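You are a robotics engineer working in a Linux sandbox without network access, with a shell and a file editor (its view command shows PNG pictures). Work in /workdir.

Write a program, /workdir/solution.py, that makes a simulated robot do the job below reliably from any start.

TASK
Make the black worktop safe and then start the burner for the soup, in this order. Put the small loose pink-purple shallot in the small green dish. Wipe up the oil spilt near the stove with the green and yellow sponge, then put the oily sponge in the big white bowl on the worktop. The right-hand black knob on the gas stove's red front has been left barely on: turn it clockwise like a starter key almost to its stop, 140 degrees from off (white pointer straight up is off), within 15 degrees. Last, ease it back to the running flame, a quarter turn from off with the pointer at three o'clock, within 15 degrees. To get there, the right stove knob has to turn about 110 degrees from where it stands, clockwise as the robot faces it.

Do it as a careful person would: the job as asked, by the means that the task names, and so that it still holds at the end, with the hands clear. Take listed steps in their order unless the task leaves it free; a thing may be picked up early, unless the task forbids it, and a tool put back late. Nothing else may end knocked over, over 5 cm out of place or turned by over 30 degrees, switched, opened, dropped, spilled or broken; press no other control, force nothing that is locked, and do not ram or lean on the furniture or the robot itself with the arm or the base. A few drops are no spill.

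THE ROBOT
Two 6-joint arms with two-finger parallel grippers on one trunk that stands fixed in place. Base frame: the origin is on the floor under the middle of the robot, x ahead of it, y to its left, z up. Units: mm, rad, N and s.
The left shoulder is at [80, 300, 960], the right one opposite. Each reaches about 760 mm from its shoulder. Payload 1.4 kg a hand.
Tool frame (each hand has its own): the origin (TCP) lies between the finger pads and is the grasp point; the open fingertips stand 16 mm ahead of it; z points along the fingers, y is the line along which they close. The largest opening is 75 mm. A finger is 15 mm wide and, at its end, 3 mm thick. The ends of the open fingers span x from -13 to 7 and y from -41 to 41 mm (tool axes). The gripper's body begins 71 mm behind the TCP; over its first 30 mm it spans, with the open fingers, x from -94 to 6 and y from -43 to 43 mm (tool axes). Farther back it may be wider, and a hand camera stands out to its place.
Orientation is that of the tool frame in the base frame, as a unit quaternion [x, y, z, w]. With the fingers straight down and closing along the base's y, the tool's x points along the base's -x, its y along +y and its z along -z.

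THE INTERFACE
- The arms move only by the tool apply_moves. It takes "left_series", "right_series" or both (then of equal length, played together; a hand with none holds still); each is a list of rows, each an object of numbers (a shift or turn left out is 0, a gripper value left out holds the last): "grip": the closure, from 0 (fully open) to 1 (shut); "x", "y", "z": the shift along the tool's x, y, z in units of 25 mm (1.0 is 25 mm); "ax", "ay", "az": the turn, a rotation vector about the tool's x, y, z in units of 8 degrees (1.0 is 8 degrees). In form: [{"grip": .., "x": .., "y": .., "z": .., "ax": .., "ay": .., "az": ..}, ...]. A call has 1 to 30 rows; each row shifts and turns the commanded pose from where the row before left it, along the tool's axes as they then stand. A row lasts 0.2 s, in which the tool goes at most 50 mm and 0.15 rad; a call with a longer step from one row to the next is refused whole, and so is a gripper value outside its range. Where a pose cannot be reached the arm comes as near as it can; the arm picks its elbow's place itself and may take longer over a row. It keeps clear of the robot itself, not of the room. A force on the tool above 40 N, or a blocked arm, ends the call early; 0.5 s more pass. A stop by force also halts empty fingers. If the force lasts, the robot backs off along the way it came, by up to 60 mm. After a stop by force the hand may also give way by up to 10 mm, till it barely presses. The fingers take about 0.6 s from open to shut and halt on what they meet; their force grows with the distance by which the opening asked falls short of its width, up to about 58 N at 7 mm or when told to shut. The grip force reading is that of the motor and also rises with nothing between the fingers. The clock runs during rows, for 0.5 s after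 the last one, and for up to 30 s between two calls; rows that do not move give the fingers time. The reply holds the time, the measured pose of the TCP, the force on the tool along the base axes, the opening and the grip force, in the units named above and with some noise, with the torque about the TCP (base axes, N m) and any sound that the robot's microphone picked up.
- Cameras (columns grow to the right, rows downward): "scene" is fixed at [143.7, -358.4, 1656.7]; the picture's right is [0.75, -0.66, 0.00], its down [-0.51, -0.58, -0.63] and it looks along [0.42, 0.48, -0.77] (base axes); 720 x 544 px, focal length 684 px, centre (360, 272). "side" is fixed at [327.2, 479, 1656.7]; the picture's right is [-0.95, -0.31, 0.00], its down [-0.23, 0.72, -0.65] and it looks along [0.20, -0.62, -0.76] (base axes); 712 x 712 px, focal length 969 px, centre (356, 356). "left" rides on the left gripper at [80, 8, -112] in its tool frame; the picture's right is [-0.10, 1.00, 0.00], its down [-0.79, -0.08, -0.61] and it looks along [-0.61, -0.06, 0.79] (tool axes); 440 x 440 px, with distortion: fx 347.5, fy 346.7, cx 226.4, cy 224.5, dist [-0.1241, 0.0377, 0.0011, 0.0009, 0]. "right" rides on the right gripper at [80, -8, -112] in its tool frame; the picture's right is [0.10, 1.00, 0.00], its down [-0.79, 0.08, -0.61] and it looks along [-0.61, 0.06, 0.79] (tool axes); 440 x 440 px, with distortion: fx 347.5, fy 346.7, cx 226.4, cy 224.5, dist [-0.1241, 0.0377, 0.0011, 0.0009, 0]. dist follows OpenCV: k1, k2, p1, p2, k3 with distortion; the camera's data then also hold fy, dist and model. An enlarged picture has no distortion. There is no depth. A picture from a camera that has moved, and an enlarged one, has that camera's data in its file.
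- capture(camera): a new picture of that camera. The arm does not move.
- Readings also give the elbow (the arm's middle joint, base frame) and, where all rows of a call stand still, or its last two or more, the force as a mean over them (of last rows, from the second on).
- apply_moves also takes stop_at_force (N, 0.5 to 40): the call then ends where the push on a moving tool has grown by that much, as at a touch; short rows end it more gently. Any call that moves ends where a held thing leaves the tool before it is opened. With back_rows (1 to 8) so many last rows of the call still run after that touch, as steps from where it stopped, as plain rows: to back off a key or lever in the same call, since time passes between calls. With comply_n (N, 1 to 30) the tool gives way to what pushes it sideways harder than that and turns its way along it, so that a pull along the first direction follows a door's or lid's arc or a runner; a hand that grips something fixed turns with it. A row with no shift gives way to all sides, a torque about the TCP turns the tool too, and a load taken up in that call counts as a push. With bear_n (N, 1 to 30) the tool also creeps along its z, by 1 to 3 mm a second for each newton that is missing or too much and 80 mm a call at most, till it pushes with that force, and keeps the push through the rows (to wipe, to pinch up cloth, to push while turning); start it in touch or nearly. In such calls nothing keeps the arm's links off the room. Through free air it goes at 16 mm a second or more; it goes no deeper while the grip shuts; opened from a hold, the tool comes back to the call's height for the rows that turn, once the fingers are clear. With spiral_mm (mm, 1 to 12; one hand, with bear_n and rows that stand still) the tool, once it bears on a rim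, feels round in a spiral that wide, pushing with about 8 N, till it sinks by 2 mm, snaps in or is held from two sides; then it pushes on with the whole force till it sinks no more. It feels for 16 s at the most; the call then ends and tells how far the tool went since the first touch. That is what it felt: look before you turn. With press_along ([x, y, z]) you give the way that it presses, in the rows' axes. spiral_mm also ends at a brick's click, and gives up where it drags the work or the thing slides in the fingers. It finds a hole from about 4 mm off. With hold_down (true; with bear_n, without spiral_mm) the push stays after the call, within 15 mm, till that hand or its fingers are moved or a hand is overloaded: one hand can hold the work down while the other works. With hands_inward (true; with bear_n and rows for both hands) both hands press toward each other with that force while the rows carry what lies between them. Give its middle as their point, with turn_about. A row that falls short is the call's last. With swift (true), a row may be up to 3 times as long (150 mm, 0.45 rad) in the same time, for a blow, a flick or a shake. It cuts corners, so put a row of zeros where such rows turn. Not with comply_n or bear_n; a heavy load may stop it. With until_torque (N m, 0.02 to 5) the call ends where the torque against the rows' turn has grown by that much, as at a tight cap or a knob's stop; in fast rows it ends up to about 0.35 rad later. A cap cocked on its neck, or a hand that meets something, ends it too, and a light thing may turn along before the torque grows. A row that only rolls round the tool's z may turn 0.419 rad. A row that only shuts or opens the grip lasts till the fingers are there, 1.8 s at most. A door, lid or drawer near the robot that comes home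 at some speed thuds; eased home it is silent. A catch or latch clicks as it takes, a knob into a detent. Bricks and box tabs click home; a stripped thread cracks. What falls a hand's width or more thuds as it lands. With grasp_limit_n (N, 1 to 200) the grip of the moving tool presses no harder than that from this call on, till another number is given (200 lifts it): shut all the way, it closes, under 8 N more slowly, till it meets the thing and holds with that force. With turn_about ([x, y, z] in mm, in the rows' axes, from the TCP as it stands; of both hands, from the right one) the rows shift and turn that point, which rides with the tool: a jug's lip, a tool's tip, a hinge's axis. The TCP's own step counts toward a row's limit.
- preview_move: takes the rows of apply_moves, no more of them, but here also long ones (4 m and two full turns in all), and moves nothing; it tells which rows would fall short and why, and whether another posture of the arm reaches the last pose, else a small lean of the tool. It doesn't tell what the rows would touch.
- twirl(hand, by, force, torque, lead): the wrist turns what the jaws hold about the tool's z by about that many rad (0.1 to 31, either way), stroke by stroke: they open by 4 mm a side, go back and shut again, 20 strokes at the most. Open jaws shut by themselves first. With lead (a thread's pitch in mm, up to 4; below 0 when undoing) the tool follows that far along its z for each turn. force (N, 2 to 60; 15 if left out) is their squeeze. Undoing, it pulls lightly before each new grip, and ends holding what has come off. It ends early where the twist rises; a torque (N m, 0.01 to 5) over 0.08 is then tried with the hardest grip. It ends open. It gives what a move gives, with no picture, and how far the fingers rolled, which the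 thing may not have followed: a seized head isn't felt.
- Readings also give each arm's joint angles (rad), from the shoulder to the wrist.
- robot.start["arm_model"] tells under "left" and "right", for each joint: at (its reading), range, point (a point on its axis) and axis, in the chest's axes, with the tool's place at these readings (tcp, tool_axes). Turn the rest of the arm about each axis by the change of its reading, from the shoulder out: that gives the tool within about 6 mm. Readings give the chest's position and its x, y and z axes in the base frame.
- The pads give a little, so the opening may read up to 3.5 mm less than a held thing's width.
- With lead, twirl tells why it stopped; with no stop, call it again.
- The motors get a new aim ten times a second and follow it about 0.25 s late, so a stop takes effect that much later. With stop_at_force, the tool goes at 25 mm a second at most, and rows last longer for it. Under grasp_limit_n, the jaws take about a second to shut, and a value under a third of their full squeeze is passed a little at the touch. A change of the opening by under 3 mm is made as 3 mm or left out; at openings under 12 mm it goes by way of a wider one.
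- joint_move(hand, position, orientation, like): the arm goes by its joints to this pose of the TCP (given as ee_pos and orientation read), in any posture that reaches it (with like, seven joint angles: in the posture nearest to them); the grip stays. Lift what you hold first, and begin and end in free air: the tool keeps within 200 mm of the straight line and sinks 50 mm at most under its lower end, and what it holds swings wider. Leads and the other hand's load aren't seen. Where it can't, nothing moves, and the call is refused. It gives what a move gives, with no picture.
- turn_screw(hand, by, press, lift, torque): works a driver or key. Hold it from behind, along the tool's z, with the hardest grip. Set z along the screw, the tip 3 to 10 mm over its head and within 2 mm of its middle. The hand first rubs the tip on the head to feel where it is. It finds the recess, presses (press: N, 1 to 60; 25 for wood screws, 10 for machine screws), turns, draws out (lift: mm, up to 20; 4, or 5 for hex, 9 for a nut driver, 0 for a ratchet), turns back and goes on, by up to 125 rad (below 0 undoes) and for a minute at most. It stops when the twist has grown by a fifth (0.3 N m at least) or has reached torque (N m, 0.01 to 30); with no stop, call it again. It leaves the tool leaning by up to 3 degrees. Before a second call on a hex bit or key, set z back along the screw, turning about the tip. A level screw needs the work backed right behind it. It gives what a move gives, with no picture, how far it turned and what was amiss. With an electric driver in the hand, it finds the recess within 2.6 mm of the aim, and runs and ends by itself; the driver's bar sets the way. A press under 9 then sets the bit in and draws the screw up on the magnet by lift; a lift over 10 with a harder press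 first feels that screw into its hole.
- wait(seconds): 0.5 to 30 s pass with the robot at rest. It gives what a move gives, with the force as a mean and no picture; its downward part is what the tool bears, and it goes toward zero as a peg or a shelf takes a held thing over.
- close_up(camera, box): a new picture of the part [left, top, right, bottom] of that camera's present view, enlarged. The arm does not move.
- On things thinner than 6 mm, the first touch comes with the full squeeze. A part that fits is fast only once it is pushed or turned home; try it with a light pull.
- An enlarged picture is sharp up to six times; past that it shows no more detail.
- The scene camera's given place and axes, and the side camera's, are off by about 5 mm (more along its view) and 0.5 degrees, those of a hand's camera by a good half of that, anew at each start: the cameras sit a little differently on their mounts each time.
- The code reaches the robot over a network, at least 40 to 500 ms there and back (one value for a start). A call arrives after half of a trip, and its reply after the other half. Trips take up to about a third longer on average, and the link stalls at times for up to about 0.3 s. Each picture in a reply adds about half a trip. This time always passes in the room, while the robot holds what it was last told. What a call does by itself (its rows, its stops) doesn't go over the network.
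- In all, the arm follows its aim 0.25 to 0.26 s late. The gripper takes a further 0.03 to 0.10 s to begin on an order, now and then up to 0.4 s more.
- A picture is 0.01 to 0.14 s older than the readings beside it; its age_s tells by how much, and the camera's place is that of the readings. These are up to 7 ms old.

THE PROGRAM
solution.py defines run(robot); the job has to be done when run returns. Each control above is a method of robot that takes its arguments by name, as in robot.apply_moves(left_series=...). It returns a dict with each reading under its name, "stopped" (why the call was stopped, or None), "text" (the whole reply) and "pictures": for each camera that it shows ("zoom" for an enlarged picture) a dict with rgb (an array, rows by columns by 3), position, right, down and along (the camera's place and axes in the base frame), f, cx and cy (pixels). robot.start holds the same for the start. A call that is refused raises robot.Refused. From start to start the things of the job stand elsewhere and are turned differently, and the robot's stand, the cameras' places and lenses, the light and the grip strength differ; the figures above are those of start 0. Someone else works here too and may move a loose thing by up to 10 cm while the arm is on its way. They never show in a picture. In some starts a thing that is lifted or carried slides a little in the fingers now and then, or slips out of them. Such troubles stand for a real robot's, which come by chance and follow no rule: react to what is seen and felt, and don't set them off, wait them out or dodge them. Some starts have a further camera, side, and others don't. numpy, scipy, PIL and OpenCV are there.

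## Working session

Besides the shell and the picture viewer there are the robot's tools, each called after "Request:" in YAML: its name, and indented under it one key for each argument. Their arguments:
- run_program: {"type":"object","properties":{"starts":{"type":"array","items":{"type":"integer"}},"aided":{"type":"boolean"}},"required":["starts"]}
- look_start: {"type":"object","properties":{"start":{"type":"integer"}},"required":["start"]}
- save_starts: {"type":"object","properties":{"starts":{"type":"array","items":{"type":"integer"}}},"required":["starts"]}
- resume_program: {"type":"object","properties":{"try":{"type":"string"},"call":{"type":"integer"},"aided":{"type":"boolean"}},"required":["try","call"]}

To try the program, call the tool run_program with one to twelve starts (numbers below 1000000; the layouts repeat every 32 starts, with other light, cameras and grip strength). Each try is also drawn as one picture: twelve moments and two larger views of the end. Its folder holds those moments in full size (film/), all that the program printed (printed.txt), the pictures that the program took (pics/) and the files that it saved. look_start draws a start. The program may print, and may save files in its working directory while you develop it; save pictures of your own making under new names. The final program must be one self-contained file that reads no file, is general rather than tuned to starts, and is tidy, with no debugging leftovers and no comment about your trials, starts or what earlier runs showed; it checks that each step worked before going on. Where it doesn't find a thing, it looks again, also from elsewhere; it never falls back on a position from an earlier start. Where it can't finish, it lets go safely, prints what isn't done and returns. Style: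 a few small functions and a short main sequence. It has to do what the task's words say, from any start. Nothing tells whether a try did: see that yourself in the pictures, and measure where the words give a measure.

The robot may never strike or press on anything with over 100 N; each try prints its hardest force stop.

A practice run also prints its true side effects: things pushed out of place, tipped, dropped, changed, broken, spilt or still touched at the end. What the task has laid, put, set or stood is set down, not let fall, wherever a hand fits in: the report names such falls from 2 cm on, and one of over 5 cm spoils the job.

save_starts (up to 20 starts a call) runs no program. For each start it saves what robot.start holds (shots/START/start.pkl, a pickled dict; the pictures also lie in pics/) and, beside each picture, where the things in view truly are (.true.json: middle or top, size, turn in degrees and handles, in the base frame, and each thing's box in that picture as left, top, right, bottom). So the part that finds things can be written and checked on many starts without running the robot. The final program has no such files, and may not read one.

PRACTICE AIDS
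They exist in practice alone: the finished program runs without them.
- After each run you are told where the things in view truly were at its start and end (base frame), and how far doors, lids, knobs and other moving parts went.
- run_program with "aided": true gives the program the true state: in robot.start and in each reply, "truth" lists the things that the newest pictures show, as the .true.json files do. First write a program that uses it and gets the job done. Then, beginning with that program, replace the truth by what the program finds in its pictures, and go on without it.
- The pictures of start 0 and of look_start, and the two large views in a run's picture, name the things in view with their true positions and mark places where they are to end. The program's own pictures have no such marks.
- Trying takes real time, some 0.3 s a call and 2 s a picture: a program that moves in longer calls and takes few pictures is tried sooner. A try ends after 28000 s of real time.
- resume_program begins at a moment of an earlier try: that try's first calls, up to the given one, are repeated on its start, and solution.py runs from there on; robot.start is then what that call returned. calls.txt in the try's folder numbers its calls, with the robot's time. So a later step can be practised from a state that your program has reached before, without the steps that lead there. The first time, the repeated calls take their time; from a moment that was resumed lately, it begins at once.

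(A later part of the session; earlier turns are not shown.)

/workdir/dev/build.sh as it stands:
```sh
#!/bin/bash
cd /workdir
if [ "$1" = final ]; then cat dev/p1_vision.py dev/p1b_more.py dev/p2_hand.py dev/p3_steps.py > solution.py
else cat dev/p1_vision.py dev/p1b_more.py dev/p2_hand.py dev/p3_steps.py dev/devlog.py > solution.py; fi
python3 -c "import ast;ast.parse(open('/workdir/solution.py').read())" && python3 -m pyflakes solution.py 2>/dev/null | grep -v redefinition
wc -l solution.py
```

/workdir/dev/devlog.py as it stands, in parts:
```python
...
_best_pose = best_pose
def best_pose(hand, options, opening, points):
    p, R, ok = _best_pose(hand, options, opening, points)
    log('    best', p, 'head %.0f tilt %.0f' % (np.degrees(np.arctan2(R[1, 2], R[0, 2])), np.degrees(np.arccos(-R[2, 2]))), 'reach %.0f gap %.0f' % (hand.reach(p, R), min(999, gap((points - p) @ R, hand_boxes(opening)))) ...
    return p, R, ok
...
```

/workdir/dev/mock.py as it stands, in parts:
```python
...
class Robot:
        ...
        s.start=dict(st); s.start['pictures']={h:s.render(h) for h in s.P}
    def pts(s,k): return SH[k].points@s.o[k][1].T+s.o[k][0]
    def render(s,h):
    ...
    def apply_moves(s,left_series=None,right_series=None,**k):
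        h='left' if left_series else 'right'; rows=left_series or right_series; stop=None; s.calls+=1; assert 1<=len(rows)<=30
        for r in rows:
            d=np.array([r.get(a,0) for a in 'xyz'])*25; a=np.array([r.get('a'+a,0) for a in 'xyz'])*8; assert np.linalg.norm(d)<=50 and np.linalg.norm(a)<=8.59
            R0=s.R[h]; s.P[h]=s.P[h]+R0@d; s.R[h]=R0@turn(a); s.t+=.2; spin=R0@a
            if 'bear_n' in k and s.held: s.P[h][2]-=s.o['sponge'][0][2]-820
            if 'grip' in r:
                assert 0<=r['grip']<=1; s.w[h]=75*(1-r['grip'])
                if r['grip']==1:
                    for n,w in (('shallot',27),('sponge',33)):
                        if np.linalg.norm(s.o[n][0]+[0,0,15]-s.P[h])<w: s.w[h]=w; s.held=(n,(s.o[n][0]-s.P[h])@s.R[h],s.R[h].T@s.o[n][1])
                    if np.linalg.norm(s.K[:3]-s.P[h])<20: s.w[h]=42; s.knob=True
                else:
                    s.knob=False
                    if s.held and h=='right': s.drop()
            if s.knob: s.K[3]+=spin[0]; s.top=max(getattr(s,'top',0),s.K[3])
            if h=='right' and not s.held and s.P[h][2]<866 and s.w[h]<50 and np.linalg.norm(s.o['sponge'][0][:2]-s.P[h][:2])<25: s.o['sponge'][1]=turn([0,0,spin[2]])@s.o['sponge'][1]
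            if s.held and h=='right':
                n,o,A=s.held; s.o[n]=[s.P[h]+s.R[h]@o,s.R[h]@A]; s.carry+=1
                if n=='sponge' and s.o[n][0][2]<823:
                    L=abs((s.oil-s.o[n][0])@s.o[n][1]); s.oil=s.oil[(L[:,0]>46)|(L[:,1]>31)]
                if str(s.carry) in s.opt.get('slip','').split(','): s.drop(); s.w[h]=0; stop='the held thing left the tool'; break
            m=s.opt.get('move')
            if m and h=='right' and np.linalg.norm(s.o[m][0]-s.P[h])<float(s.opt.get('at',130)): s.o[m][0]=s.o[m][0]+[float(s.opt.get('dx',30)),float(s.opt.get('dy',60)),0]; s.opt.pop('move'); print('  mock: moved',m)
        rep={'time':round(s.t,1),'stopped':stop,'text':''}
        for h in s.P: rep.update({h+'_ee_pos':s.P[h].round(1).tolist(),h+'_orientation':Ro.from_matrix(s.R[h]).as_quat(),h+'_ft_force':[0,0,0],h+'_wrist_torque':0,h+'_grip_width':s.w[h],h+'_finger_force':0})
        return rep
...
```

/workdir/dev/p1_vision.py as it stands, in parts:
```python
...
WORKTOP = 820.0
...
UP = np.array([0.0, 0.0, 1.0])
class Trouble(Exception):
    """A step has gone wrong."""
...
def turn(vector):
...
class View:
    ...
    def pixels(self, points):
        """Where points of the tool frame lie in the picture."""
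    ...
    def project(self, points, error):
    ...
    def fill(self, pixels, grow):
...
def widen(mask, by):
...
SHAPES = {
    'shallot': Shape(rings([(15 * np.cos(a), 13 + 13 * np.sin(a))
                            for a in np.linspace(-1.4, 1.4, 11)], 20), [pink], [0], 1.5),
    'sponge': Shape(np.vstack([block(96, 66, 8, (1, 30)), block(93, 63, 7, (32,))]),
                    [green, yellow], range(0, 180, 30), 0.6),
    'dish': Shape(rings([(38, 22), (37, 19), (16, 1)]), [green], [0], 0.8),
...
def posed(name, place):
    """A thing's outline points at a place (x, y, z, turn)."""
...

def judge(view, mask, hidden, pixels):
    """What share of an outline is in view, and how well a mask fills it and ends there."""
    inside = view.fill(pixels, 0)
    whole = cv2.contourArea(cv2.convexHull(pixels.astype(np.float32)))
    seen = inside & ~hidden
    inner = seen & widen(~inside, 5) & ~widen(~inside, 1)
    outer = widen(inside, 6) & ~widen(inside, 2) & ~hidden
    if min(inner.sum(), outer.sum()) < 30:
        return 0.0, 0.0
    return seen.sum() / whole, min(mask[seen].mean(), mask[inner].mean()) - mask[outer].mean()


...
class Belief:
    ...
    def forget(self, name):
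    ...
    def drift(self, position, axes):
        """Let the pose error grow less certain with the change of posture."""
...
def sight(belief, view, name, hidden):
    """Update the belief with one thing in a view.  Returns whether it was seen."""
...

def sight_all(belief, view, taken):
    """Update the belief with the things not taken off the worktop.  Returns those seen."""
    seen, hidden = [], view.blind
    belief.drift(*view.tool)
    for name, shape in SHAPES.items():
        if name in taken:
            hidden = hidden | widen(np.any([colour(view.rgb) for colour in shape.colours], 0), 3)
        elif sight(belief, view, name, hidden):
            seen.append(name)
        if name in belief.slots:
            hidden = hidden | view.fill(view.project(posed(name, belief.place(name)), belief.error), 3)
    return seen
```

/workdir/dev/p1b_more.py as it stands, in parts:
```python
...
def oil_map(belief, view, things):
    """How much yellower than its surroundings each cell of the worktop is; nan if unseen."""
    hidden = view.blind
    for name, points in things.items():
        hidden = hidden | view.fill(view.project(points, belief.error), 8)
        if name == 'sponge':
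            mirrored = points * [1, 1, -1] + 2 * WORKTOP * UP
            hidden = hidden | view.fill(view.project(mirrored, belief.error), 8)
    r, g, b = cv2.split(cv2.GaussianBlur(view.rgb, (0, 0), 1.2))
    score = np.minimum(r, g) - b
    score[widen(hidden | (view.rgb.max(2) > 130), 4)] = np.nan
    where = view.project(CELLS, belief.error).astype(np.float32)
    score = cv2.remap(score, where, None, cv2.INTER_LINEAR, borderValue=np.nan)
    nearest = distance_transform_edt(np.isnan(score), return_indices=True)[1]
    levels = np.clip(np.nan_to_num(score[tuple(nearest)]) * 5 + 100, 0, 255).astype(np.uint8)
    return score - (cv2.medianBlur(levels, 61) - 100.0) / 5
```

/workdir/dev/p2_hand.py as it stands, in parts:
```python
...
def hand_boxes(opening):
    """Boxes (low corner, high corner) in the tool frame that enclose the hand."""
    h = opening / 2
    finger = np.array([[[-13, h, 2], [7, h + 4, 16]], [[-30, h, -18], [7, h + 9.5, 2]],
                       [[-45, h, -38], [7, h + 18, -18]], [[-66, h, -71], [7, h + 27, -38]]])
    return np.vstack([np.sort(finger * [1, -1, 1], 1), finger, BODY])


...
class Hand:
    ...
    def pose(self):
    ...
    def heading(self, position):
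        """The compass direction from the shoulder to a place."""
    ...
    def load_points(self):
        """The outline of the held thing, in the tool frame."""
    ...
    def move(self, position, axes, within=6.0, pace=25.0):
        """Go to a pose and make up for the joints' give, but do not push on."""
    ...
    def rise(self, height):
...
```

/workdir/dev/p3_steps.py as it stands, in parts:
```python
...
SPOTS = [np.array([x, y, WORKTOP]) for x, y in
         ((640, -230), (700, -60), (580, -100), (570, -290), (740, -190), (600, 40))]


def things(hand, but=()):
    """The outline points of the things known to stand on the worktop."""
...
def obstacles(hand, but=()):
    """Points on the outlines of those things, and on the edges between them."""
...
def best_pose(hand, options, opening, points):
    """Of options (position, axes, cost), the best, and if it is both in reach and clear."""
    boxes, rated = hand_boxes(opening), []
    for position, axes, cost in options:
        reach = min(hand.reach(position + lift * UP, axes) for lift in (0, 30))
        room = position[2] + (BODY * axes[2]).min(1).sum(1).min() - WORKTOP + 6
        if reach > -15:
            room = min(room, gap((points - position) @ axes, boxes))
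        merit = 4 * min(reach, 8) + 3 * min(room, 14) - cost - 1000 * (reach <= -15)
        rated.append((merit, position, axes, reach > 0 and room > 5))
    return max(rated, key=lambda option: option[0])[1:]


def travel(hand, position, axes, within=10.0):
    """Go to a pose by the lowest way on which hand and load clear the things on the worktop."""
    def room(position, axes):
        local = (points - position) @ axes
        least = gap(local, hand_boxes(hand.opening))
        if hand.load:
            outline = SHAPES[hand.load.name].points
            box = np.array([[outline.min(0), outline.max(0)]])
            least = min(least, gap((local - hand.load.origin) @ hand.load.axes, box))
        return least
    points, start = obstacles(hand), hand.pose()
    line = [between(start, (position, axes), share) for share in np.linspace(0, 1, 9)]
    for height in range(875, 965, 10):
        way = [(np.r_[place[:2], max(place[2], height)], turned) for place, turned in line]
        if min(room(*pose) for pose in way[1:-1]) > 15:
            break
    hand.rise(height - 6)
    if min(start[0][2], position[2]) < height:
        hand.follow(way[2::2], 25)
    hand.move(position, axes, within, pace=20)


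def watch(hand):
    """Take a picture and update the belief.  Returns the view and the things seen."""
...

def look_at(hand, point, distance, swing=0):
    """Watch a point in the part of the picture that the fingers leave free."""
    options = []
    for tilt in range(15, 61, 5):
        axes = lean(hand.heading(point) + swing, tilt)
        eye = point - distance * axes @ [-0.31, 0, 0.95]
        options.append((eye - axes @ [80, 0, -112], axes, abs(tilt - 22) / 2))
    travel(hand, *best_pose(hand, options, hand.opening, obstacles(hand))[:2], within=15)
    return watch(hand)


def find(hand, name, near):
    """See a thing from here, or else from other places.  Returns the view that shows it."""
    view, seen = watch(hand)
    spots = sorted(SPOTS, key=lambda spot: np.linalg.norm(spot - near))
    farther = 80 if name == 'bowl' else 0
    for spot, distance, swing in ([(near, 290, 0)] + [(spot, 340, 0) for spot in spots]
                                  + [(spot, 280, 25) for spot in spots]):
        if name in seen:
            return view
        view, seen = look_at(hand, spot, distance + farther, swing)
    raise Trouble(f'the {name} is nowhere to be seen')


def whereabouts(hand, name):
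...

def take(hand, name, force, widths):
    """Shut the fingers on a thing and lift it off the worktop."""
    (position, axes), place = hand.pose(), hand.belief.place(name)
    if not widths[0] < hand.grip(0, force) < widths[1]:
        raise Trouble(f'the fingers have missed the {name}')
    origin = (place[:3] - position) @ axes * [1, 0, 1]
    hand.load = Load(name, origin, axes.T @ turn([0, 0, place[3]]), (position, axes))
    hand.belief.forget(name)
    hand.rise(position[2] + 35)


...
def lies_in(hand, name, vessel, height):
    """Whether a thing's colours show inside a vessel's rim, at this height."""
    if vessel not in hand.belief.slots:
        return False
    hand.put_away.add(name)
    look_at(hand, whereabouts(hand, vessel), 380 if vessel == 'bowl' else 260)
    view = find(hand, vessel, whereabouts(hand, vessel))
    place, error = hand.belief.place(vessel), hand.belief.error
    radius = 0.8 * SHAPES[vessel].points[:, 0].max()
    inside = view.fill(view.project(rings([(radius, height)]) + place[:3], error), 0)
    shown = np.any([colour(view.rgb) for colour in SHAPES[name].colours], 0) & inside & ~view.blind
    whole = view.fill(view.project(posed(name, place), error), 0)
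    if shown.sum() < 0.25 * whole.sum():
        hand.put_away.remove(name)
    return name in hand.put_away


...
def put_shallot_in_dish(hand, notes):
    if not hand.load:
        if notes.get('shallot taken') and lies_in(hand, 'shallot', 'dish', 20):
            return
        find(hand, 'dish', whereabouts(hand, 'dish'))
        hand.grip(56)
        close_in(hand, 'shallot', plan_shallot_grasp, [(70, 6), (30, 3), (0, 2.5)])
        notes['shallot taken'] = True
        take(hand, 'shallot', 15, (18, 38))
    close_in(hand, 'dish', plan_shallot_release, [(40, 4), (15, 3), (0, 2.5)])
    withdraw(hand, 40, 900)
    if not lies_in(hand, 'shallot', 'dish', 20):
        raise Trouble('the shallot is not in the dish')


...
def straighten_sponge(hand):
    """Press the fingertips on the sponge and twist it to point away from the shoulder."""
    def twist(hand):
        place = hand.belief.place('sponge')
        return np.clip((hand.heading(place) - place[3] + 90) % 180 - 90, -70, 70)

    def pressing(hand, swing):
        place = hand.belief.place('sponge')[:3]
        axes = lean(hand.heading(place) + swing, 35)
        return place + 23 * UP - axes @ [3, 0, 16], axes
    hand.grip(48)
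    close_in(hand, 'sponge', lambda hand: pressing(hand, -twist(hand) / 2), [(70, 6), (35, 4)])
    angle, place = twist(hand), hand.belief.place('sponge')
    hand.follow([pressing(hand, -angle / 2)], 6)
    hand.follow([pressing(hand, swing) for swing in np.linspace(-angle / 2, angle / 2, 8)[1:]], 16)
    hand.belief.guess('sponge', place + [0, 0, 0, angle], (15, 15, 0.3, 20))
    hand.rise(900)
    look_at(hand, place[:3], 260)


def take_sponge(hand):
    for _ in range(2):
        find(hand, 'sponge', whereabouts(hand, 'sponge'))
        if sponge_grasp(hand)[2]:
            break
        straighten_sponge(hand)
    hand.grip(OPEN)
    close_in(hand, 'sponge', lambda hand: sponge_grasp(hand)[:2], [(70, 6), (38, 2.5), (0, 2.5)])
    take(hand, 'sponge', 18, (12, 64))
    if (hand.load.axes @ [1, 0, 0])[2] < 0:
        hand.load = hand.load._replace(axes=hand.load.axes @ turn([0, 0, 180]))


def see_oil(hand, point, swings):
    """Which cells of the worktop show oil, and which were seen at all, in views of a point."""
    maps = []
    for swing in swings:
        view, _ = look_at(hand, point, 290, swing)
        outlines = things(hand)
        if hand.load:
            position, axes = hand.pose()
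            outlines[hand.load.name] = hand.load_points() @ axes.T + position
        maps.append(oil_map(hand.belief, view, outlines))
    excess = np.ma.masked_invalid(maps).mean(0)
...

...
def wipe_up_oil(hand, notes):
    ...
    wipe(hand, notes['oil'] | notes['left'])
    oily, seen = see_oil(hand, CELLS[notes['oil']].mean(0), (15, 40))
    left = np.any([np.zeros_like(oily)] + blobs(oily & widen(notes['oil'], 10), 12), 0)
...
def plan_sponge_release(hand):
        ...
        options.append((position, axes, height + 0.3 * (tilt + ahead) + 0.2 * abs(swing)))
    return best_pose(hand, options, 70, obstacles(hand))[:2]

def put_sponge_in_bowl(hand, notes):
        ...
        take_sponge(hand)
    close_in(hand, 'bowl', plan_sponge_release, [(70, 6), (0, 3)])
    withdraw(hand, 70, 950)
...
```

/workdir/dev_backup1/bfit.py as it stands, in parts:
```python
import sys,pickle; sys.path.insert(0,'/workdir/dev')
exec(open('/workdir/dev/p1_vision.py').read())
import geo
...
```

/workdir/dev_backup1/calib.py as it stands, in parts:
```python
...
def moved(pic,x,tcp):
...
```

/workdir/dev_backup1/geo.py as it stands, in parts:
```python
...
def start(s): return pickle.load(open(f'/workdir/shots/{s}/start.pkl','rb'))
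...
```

```bash
cd /tmp/mock; grep -n -A22 "^> wipe$" log.txt | head -40 | cut -c1-170; ls oil*; rm -f /workdir/dev/m1.png; python3 /workdir/dev/mont.py /workdir/dev/m1.png 4 280 $(ls oil*.png | sed -n '4,5p') $(ls oil*.png | sed -n '4,5p' | sed 's/oil/v/;s/png/jpg/')
```

```text
104:> wipe
105-    best [544.2  42.8 841.4] head 20 tilt 50 reach 74 gap 67 True
106-  #57 t=41.8 r n=11  p=[556.3, -37.3, 881.8] F=[0, 0, 0] T=0 w=33 g=0  
107-  #58 t=43.0 r n=6  p=[556.2, -37.3, 852.8] F=[0, 0, 0] T=0 w=33 g=0  
108-  #59 t=44.2 r n=6 {'bear_n': 6, 'press_along': [0.77, 0.0, 0.64]} p=[556.2, -37.3, 846.8] F=[0, 0, 0] T=0 w=33 g=0  
109-  #60 t=50.2 r n=30 {'bear_n': 6, 'press_along': [0.77, 0.0, 0.64]} p=[528.0, 40.2, 846.8] F=[0, 0, 0] T=0 w=33 g=0  
110-  #61 t=52.4 r n=11 {'bear_n': 6, 'press_along': [0.77, 0.0, 0.64]} p=[561.0, -50.5, 846.8] F=[0, 0, 0] T=0 w=33 g=0  
111-  #62 t=53.6 r n=6  p=[561.0, -50.5, 885.4] F=[0, 0, 0] T=0 w=33 g=0  
112-> look_at [555.   -1.2 820. ] 290 15
113-    best [492.4 -66.3 956.6] head 46 tilt 30 reach 38 gap 114 True
114-  #63 t=55.0 r n=7  p=[561.0, -50.5, 944.3] F=[0, 0, 0] T=0 w=33 g=0  
115-  #64 t=57.0 r n=10  p=[491.5, -66.6, 962.0] F=[0, 0, 0] T=0 w=33 g=0  
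116-    view 26 err [ 0.1  0.5 -0.4 -0.5 -0.2 -5.2] dish[ 640.6 -208.7] bowl*[715.1 -53.1] garlic[ 550.1 -378.1]
117-    oil cells 0
118-> look_at [555.   -1.2 820. ] 290 40
119-    best [522.1 -97.6 948.3] head 71 tilt 35 reach 31 gap 90 True
120-  #66 t=58.6 r n=8  p=[522.6, -97.4, 953.5] F=[0, 0, 0] T=0 w=33 g=0  
121-    view 27 err [ 0.1  0.5 -0.4 -0.5 -0.2 -4.9] dish[ 640.6 -208.7] bowl[715.1 -53.1] garlic[ 550.1 -378.1]
122-    oil cells 0
123-!! Trying again, as some oil is left.
124-> recover
125-> wipe_up_oil
126:> wipe
127-    best [544.2  42.8 841.4] head 20 tilt 50 reach 74 gap 68 True
128-  #68 t=61.4 r n=14  p=[557.6, -36.8, 949.9] F=[0, 0, 0] T=0 w=33 g=0  
129-  #69 t=62.6 r n=6  p=[557.7, -36.9, 881.4] F=[0, 0, 0] T=0 w=33 g=0  
130-  #70 t=63.8 r n=6  p=[557.6, -36.8, 852.4] F=[0, 0, 0] T=0 w=33 g=0  
131-  #71 t=65.0 r n=6 {'bear_n': 6, 'press_along': [0.77, 0.01, 0.64]} p=[557.6, -36.8, 846.8] F=[0, 0, 0] T=0 w=33 g=0  
132-  #72 t=71.0 r n=30 {'bear_n': 6, 'press_along': [0.77, 0.01, 0.64]} p=[529.5, 40.6, 846.8] F=[0, 0, 0] T=0 w=33 g=0  
133-  #73 t=73.2 r n=11 {'bear_n': 6, 'press_along': [0.77, 0.01, 0.64]} p=[562.5, -50.0, 846.8] F=[0, 0, 0] T=0 w=33 g=0  
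134-  #74 t=74.4 r n=6  p=[562.5, -50.0, 884.9] F=[0, 0, 0] T=0 w=33 g=0  
135-> look_at [555.   -1.2 820. ] 290 15
136-    best [492.4 -66.3 956.6] head 46 tilt 30 reach 39 gap 115 True
137-  #75 t=75.8 r n=7  p=[562.5, -50.0, 944.0] F=[0, 0, 0] T=0 w=33 g=0  
138-  #76 t=77.8 r n=10  p=[492.9, -66.1, 961.5] F=[0, 0, 0] T=0 w=33 g=0  
139-    view 28 err [ 0.   0.5 -0.4 -0.9 -0.2 -4.9] dish[ 640.8 -208.7] bowl*[715.3 -53.1] garlic[ 550.3 -378. ]
140-    oil cells 0
141-> look_at [555.   -1.2 820. ] 290 40
142-    best [522.1 -97.6 948.3] head 71 tilt 35 reach 31 gap 90 True
143-  #78 t=79.4 r n=8  p=[522.9, -97.4, 953.2] F=[0, 0, 0] T=0 w=33 g=0  
oil015.png
oil016.png
oil017.png
oil026.png
oil027.png
oil028.png
oil029.png
oil030.png
oil031.png
oil032.png
oil033.png
oil034.png
oil035.png
oil036.png
oil037.png
```

View /workdir/dev/m1.png

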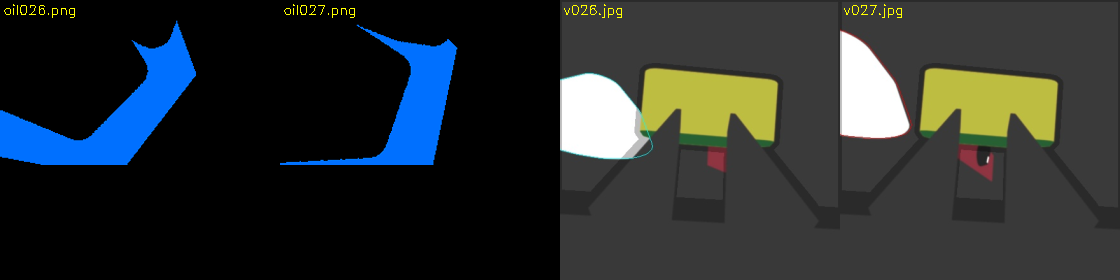

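```bash
cd /workdir; python3 - <<'EOF'
p='/workdir/dev/p3_steps.py'; s=open(p).read()
s=s.replace('''def look_at(hand, point, distance, swing=0):
    """Watch a point in the part of the picture that the fingers leave free."""
    options = []''','''def look_at(hand, point, distance, swing=0, ray=AHEAD):
    """Watch a point from a pose in which it lies along a ray of the camera."""
    options = []''')
s=s.replace("axes @ [-0.31, 0, 0.95]","axes @ ray")
s=s.replace('''(740, -190), (600, 40))]
''','''(740, -190), (600, 40))]
# Rays in the tool frame that pass clear of the fingers, and of a load and its mirror image.
AHEAD, ASIDE = (-0.31, 0, 0.95), (-0.27, 0.33, 0.9)
''')
s=s.replace("view, _ = look_at(hand, point, 290, swing)","view, _ = look_at(hand, point, 290, swing, ASIDE if hand.load else AHEAD)")
s=s.replace("mean(0), (15, 40))","mean(0), (-15, 5))")
open(p,'w').write(s)
EOF
dev/build.sh; python3 dev/mock.py 0,2,3,30 2>&1 | tail -30 | cut -c1-220
```

```text
1147 solution.py
  mock: sponge in bowl off [11.  3.]
  mock: drop sponge fall 35
Trying again, as the fingers have missed the knob.
Trying again, as the fingers have missed the knob.
Trying again, as the fingers have missed the knob.
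Trying again, as the fingers have missed the knob.
Trying again, as the fingers have missed the knob.
Stopped, as the fingers have missed the knob.  Not done: start the burner.
2 calls 114 pics 61 t 175 cpu 6 oil 0 knob 0 30
  mock: shallot in dish off [ 4. -1.]
  mock: drop shallot fall 9
  mock: sponge in bowl off [-2. -1.]
  mock: drop sponge fall 36
Trying again, as the fingers have missed the knob.
Trying again, as the fingers have missed the knob.
Trying again, as the fingers have missed the knob.
Trying again, as the fingers have missed the knob.
Trying again, as the fingers have missed the knob.
Stopped, as the fingers have missed the knob.  Not done: start the burner.
3 calls 112 pics 59 t 169 cpu 6 oil 0 knob 0 30
  mock: shallot in dish off [3. 0.]
  mock: drop shallot fall 8
Trying again, as the bowl is nowhere to be seen.
Trying again, as the bowl is nowhere to be seen.
Trying again, as the bowl is nowhere to be seen.
Trying again, as the bowl is nowhere to be seen.
Trying again, as the bowl is nowhere to be seen.
Stopped, as the bowl is nowhere to be seen.  Not done: put the sponge in the bowl, start the burner.
  mock: drop sponge fall -1
30 calls 135 pics 120 t 226 cpu 13 oil 0 knob 0 30
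```

```bash
cd /workdir; python3 dev/mock.py 2 2>&1 | head -5 | cut -c1-220; grep -A22 "^> put_sponge_in_bowl" /tmp/mock/log.txt | grep -v "^  #" | cut -c1-200;  grep -A16 -m1 "^> start_burner" /tmp/mock/log.txt | cut -c1-200
```

```text
  mock: shallot in dish off [5. 3.]
  mock: drop shallot fall 9
  mock: sponge in bowl off [11.  3.]
  mock: drop sponge fall 35
Trying again, as the fingers have missed the knob.
> put_sponge_in_bowl
> close_in bowl
> find bowl [ 764.8 -102.8  819.9]
    view 26 err [ 0.1  0.1 -0.5 -0.7 -1.6 -3.8] dish[ 723.6 -250.3] bowl[ 764.8 -102.8] garlic[ 597.2 -425. ]
> look_at [ 764.8 -102.8  819.9] 370 0
    best [ 590.9 -151.4  981. ] head 16 tilt 40 reach 37 gap 102 True
    view 27 err [ 0.1  0.1 -0.5 -0.7 -1.6 -3.7] dish[ 723.6 -250.3] bowl[ 764.8 -102.8] garlic[ 597.2 -425. ]
> look_at [700. -60. 820.] 420 0
    best [ 507.4 -132.2 1026.3] head 21 tilt 35 reach 35 gap 187 True
    view 28 err [ 0.1  0.1 -0.5 -0.7 -1.5 -3.5] dish[ 723.6 -250.3] bowl[ 764.8 -102.8] garlic[ 597.2 -425. ]
> look_at [ 740. -190.  820.] 420 0
    best [ 536.9 -222.8 1026.3] head 9 tilt 35 reach 34 gap 185 True
    view 29 err [ 0.1  0.1 -0.5 -0.6 -1.4 -3.4] dish[ 723.6 -250.3] bowl[ 764.8 -102.8] garlic[ 597.2 -425. ]
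> look_at [ 640. -230.  820.] 420 0
    best [ 454.4 -252.4 1043.4] head 7 tilt 30 reach 29 gap 226 True
    view 30 err [ 0.7  0.4 -0.2 -0.7 -0.7 -3.9] dish[ 723.7 -250.5] bowl[ 764.7 -103. ] garlic*[ 598.2 -427.5]
> look_at [ 580. -100.  820.] 420 0
    best [ 424.3 -159.9 1058.9] head 21 tilt 25 reach 17 gap 276 True
> start_burner
> leave_knob
  #91 t=86.2 l n=4 {'grasp_limit_n': 200} p=[400.0, 260.0, 980.0] F=[0, 0, 0] T=0 w=62.0 g=0  
  #92 t=87.8 l n=8  p=[470.0, 200.0, 960.0] F=[0, 0, 0] T=0 w=62.0 g=0  
    view 37 knob True [-0.   0.   0.8 -0.  -0.   0. ] [642.6 145.2 899.7  29.7] 
> take_knob
  #94 t=90.4 l n=13  p=[520.6, 145.2, 919.7] F=[0, 0, 0] T=0 w=62.0 g=0  
    view 38 knob True [ 1.4  0.2  0.3 -0.1  0.3  1.1] [642.1 144.9 894.7  31. ] 
  #96 t=91.4 l n=5  p=[580.2, 144.6, 893.5] F=[0, 0, 0] T=0 w=62.0 g=0  
    view 39 knob True [ 0.6  0.6 -0.1 -0.8  0.3  1.4] [643.3 143.4 894.   30.1] 
  #98 t=93.2 l n=9  p=[617.1, 143.1, 892.6] F=[0, 0, 0] T=0 w=62.0 g=0  
    view 40 knob True [ 0.6  0.3 -0.1 -1.3  0.4  1.4] [644.4 143.5 894.6  30.4] 
  #100 t=94.2 l n=5  p=[633.8, 143.1, 893.2] F=[0, 0, 0] T=0 w=62.0 g=0  
  #101 t=95.0 l n=4 {'grasp_limit_n': 40} p=[633.8, 143.1, 893.2] F=[0, 0, 0] T=0 w=0.0 g=0  
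!! Trying again, as the fingers have missed the knob.
> recover
> leave_knob
```

```bash
cd /workdir; python3 - <<'EOF'
p='/workdir/dev/p2_hand.py'; s=open(p).read()
a=s.index("    h = opening / 2\n    finger = np.array([[[-13"); b=s.index("    return np.vstack([np.sort(finger")
s=s[:a]+'''    h, ends = opening / 2, [16, 2, -10, -20, -29, -37, -45, -53, -71]
    finger = np.array([[[0.73 * z - 15, h, z], [7, h + min(27, 3.5 + 0.005 * (16 - z) ** 2), tip]]
                       for tip, z in zip(ends, ends[1:])])
'''+s[b:]
open(p,'w').write(s)

p='/workdir/dev/p3_steps.py'; s=open(p).read()
s=s.replace('''# Rays in the tool frame that pass clear of the fingers, and of a load and its mirror image.
AHEAD, ASIDE = (-0.31, 0, 0.95), (-0.27, 0.33, 0.9)
''','')
s=s.replace('''def look_at(hand, point, distance, swing=0, ray=AHEAD):
    """Watch a point from a pose in which it lies along a ray of the camera."""
    options = []''','''def look_at(hand, point, distance, swing=0, side=0):
    """Watch a point past the fingers, and past a load on its left (1) or right (-1) side."""
    options, ray = [], turn([-19 * side, 0, 0]) @ [-0.3, 0, 0.95]''')
s=s.replace("swing, ASIDE if hand.load else AHEAD)","swing, 1 if hand.load else 0)")
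s=s.replace("def best_pose(hand, options, opening, points):","def best_pose(hand, options, opening, points, enough=14):").replace("3 * min(room, 14)","3 * min(room, enough)")
a=s.index("def find(hand, name, near)"); b=s.index("def take(hand, name")
s=s[:a]+'''def find(hand, name, near=None):
    """See a thing from here, or else from other places.  Returns the view that shows it."""
    if near is None:
        near = hand.belief.place(name)[:3] if name in hand.belief.slots else SPOTS[0]
    height = SHAPES[name].points[:, 2].mean()
    spots = sorted(SPOTS, key=lambda spot: np.linalg.norm(spot - near))
    view, seen = watch(hand)
    for spot, distance, swing in ([(near, 260, 0)] + [(spot, 320, 0) for spot in spots]
                                  + [(spot, 260, 20) for spot in spots]):
        if name in seen:
            return view
        view, seen = look_at(hand, spot + height * UP, distance + 3 * height, swing,
                             -1 if hand.load else 0)
    raise Trouble(f'the {name} is nowhere to be seen')


def close_in(hand, name, plan, stages):
    """Come to a planned pose at a thing in stages, each with a look; start over if it moved.

    A stage is an offset from that pose (ahead, left, up) and the accuracy that it needs.
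    """
    near = None
    for _ in range(5):
        if name not in hand.belief.slots:
            find(hand, name, near)
        first, (position, axes) = hand.belief.place(name), plan(hand)
        place, near = first, first[:3]
        for number, (offset, within) in enumerate(stages):
            for _ in range(2):
                aimed, spin = place, turn([0, 0, place[3] - first[3]])
                aim = (place[:3] + spin @ (position - first[:3])
                       + turn([0, 0, hand.heading(position)]) @ offset)
                travel(hand, aim, spin @ axes, within)
                if name not in watch(hand)[1] and number == 0:
                    hand.belief.forget(name)
                place = hand.belief.place(name)
                shift = np.inf if place is None else np.linalg.norm((place - aimed) * [1, 1, 1, 0.7])
                if not within < shift < 15:
                    break
            if shift >= 15:
                hand.rise(position[2] + stages[0][0][2])
                break
        else:
            return
    raise Trouble(f'the {name} does not stay in its place')


'''+s[b:]
s=s.replace('''    points, start = obstacles(hand), hand.pose()
    line =''','''    points, start = obstacles(hand), hand.pose()
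    if np.linalg.norm(position[:2] - start[0][:2]) < 25:
        return hand.move(position, axes, within, pace=8)
    line =''')
s=s.replace("[(70, 6), (30, 3), (0, 2.5)]","[(70 * UP, 6), (30 * UP, 3), (0 * UP, 2.5)]").replace("[(40, 4), (15, 3), (0, 2.5)]","[(40 * UP, 4), (15 * UP, 3), (0 * UP, 2.5)]")
s=s.replace("[(70, 6), (35, 4)]","[(70 * UP, 6), (35 * UP, 4)]").replace("[(70, 6), (38, 2.5), (0, 2.5)]","[(70 * UP, 6), (38 * UP, 2.5), (0 * UP, 2.5)]")
s=s.replace("[(70, 6), (0, 3)]","[((-190, 60, 85), 10), ((-100, 30, 85), 8), (65 * UP, 5), (0 * UP, 3)]")
s=s.replace("return best_pose(hand, options, 70, obstacles(hand))[:2]","return best_pose(hand, options, 70, obstacles(hand), 7)[:2]")
s=s.replace("find(hand, 'dish', whereabouts(hand, 'dish'))","if 'dish' not in hand.belief.slots:\n            find(hand, 'dish')").replace("find(hand, 'sponge', whereabouts(hand, 'sponge'))","find(hand, 'sponge')")
s=s.replace('''    look_at(hand, whereabouts(hand, vessel), 380 if vessel == 'bowl' else 260)
    view = find(hand, vessel, whereabouts(hand, vessel))
''','''    near = hand.belief.place(vessel)[:3]
    view, seen = look_at(hand, near + height / 2 * UP, 220 + 3 * height)
    if vessel not in seen:
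        view = find(hand, vessel, near)
''')
open(p,'w').write(s)
p='/workdir/dev/devlog.py'; s=open(p).read()
s=s.replace("def best_pose(hand, options, opening, points):\n    p, R, ok = _best_pose(hand, options, opening, points)","def best_pose(hand, options, opening, points, *a):\n    p, R, ok = _best_pose(hand, options, opening, points, *a)")
open(p,'w').write(s)
EOF
sed -i 's/s.P\[h\])<20: s.w/s.P[h])<30: s.w/' dev/mock.py
dev/build.sh; python3 dev/mock.py 0,2,3,30 2>&1 | tail -30 | cut -c1-220
```

```text
1155 solution.py
Stopped, as the sponge does not stay in its place.  Not done: wipe up the oil, put the sponge in the bowl, start the burner.
0 calls 112 pics 114 t 167 cpu 17 oil 697 knob 0 30
  mock: shallot in dish off [5. 3.]
  mock: drop shallot fall 9
Trying again, as the sponge does not stay in its place.
Trying again, as the sponge does not stay in its place.
Trying again, as the sponge does not stay in its place.
Trying again, as the sponge does not stay in its place.
Trying again, as the sponge does not stay in its place.
Stopped, as the sponge does not stay in its place.  Not done: wipe up the oil, put the sponge in the bowl, start the burner.
2 calls 105 pics 107 t 256 cpu 17 oil 697 knob 0 30
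  mock: shallot in dish off [ 5. -1.]
  mock: drop shallot fall 9
Trying again, as the sponge does not stay in its place.
Trying again, as the sponge does not stay in its place.
Trying again, as the sponge does not stay in its place.
Trying again, as the sponge does not stay in its place.
Trying again, as the sponge does not stay in its place.
Stopped, as the sponge does not stay in its place.  Not done: wipe up the oil, put the sponge in the bowl, start the burner.
3 calls 104 pics 107 t 156 cpu 20 oil 697 knob 0 30
  mock: shallot in dish off [3. 0.]
  mock: drop shallot fall 8
Trying again, as some oil is left.
Trying again, as some oil is left.
Trying again, as some oil is left.
Trying again, as some oil is left.
Trying again, as some oil is left.
Stopped, as some oil is left.  Not done: wipe up the oil, put the sponge in the bowl, start the burner.
  mock: drop sponge fall 0
30 calls 97 pics 31 t 169 cpu 5 oil 0 knob 0 30
```

```bash
cd /workdir; grep -A8 -m1 "^> wipe$" /tmp/mock/log.txt | head -3 | cut -c1-200;  cp $(ls /tmp/mock/oil*.png | head -0) /tmp 2>/dev/null; N=$(grep -B1 "oil cells" /tmp/mock/log.txt | grep view | tail -2 | awk '{printf "%03d ", $2}'); set -- $N; cp /tmp/mock/oil$1.png /tmp/a1.png; cp /tmp/mock/oil$2.png /tmp/a2.png; cp /tmp/mock/v$1.jpg /tmp/a3.jpg; python3 dev/mock.py 0 >/dev/null; grep -A14 -m1 "^> close_in sponge" /tmp/mock/log.txt | cut -c1-200; N=$(grep -A14 -m1 "^> close_in sponge" /tmp/mock/log.txt | grep -m1 view | awk '{printf "%03d", $2}'); rm -f dev/m1.png; python3 dev/mont.py dev/m1.png 4 260 /tmp/a1.png /tmp/a2.png /tmp/a3.jpg /tmp/mock/v$N.jpg
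```

```text
> wipe
    best [544.   -6.2 841.4] head 20 tilt 45 reach 79 gap 72 True
  #697 t=40.6 r n=13  p=[557.8, -88.2, 882.2] F=[0, 0, 0] T=0 w=33 g=0  
> close_in sponge
    best [ 522.2 -197.7  841. ] head 6 tilt 50 reach 73 gap 58 True
  #40 t=34.2 r n=12  p=[521.3, -197.5, 919.7] F=[0, 0, 0] T=0 w=75.0 g=0  
    view 16 err [ 0.3  0.1 -0.2  0.8 -0.3 -6.4] sponge[ 532.1 -196.6    5.6] dish[ 639.8 -208.9] bowl*[714.1 -53.7] garlic[ 548.7 -378.4]
> find sponge [ 532.2 -196.7  820. ]
    view 17 err [ 0.2  0.3  0.1  1.6 -0.6 -5.9] dish*[ 639.2 -208.6] bowl*[713.6 -53.3] garlic[ 548.4 -378.2]
> look_at [ 532.2 -196.7  841. ] 323.0 0 0
    best [ 451.6 -214.4 1018.3] head 12 tilt 20 reach 19 gap 168 True
  #43 t=36.0 r n=9  p=[450.0, -213.8, 1024.3] F=[0, 0, 0] T=0 w=75.0 g=0  
    view 18 err [ 0.3  0.6 -0.2  0.6 -0.5 -7.6] sponge*[ 532.4 -196.2    5.5] dish*[ 639.7 -208.7] bowl*[713.9 -53.5] garlic[ 548.9 -378.3]
    best [ 522.5 -197.2  841. ] head 5 tilt 50 reach 73 gap 58 True
  #45 t=37.8 r n=9  p=[521.9, -196.6, 918.6] F=[0, 0, 0] T=0 w=75.0 g=0  
    view 19 err [ 0.2  0.2 -0.2  0.5 -0.3 -6.1] sponge[ 532.4 -196.3    5.5] dish[ 639.7 -208.7] bowl*[714.  -53.5] garlic[ 548.9 -378.4]
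> find sponge [ 532.4 -196.2  820. ]
    view 20 err [ 0.2  0.4  0.1  1.4 -0.6 -5.5] dish*[ 639.2 -208.5] bowl*[713.6 -53.3] garlic[ 548.5 -378.2]
```

View /workdir/dev/m1.png

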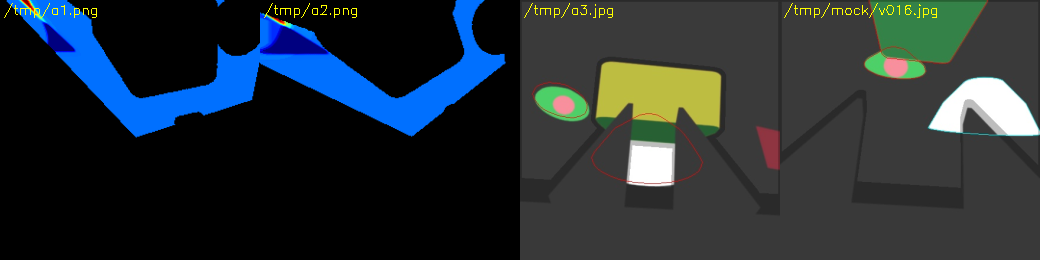

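```bash
cd /workdir; python3 - <<'EOF'
p='/workdir/dev/p3_steps.py'; s=open(p).read()
s=s.replace('''    if hand.load:
        view.blind |= view.fill(view.pixels(hand.load_points()), 8)
    taken =''','''    taken =''')
s=s.replace("[(70 * UP, 6), (38 * UP, 2.5), (0 * UP, 2.5)]","[((-50, 0, 65), 6), ((-15, 0, 38), 2.5), (0 * UP, 2.5)]")
s=s.replace("[(70 * UP, 6), (35 * UP, 4)]","[((-30, 0, 70), 6), (35 * UP, 4)]")
s=s.replace("if np.linalg.norm(position[:2] - start[0][:2]) < 25:","if np.linalg.norm(position[:2] - start[0][:2]) < 45:")
open(p,'w').write(s)
p='/workdir/dev/p1b_more.py'; s=open(p).read()
a=s.index("    hidden = view.blind\n    for name, points in things.items():"); b=s.index("    r, g, b = cv2.split(cv2.GaussianBlur(view.rgb, (0, 0), 1.2))")
s=s[:a]+'''    hidden = view.blind | widen(coloured(view, 'sponge'), 4)
    for name, points in things.items():
        if name == 'sponge':
            points = points * [1, 1, -1] + 2 * WORKTOP * UP
        hidden = hidden | view.fill(view.project(points, belief.error), 8)
'''+s[b:]
open(p,'w').write(s)
p='/workdir/dev/p1_vision.py'; s=open(p).read()
s=s.replace('''def judge(view''','''def coloured(view, name):
    """The pixels that have one of a thing's colours."""
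    return np.any([colour(view.rgb) for colour in SHAPES[name].colours], 0)


def judge(view''')
a=s.index("def sight_all(")
s=s[:a]+'''def sight_all(belief, view, taken):
    """Update the belief with the things not taken off the worktop.  Returns those seen."""
    def covered_by(name):
        known = belief.place(name)
        return known is not None and view.fill(view.project(posed(name, known), belief.error), 3)
    seen, hidden = [], view.blind
    belief.drift(*view.tool)
    for name in SHAPES:
        if name in taken:
            hidden = hidden | widen(coloured(view, name), 3)
        elif sight(belief, view, name, hidden | (name == 'sponge' and covered_by('dish'))):
            seen.append(name)
        hidden = hidden | covered_by(name)
    return seen
'''
open(p,'w').write(s)
p='/workdir/dev/p3_steps.py'; s=open(p).read()
s=s.replace("np.any([colour(view.rgb) for colour in SHAPES[name].colours], 0) & inside","coloured(view, name) & inside")
open(p,'w').write(s)
p='/workdir/dev/mock.py'; s=open(p).read()
s=s.replace("def pts(s,k): return SH[k].points@","def pts(s,k): return (SH[k].points*([1,.7,1] if s.held and s.held[0]==k=='sponge' else 1))@")
open(p,'w').write(s)
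EOF
dev/build.sh; python3 dev/mock.py 0,2,3,30 2>&1 | tail -30 | cut -c1-220
```

```text
1159 solution.py
  mock: shallot in dish off [2. 0.]
  mock: drop shallot fall 8
  mock: sponge in bowl off [10.  4.]
  mock: drop sponge fall 25
0 calls 64 pics 35 t 105 cpu 5 oil 0 knob 139 92
  mock: shallot in dish off [5. 3.]
  mock: drop shallot fall 9
  mock: sponge in bowl off [10.  3.]
  mock: drop sponge fall 36
2 calls 63 pics 33 t 108 cpu 4 oil 0 knob 137 92
  mock: shallot in dish off [ 5. -1.]
  mock: drop shallot fall 9
  mock: sponge in bowl off [-1. -1.]
  mock: drop sponge fall 13
3 calls 62 pics 33 t 102 cpu 5 oil 0 knob 139 90
  mock: shallot in dish off [3. 0.]
  mock: drop shallot fall 8
  mock: sponge in bowl off [-1. -1.]
  mock: drop sponge fall 25
30 calls 64 pics 35 t 106 cpu 5 oil 0 knob 138 91
```

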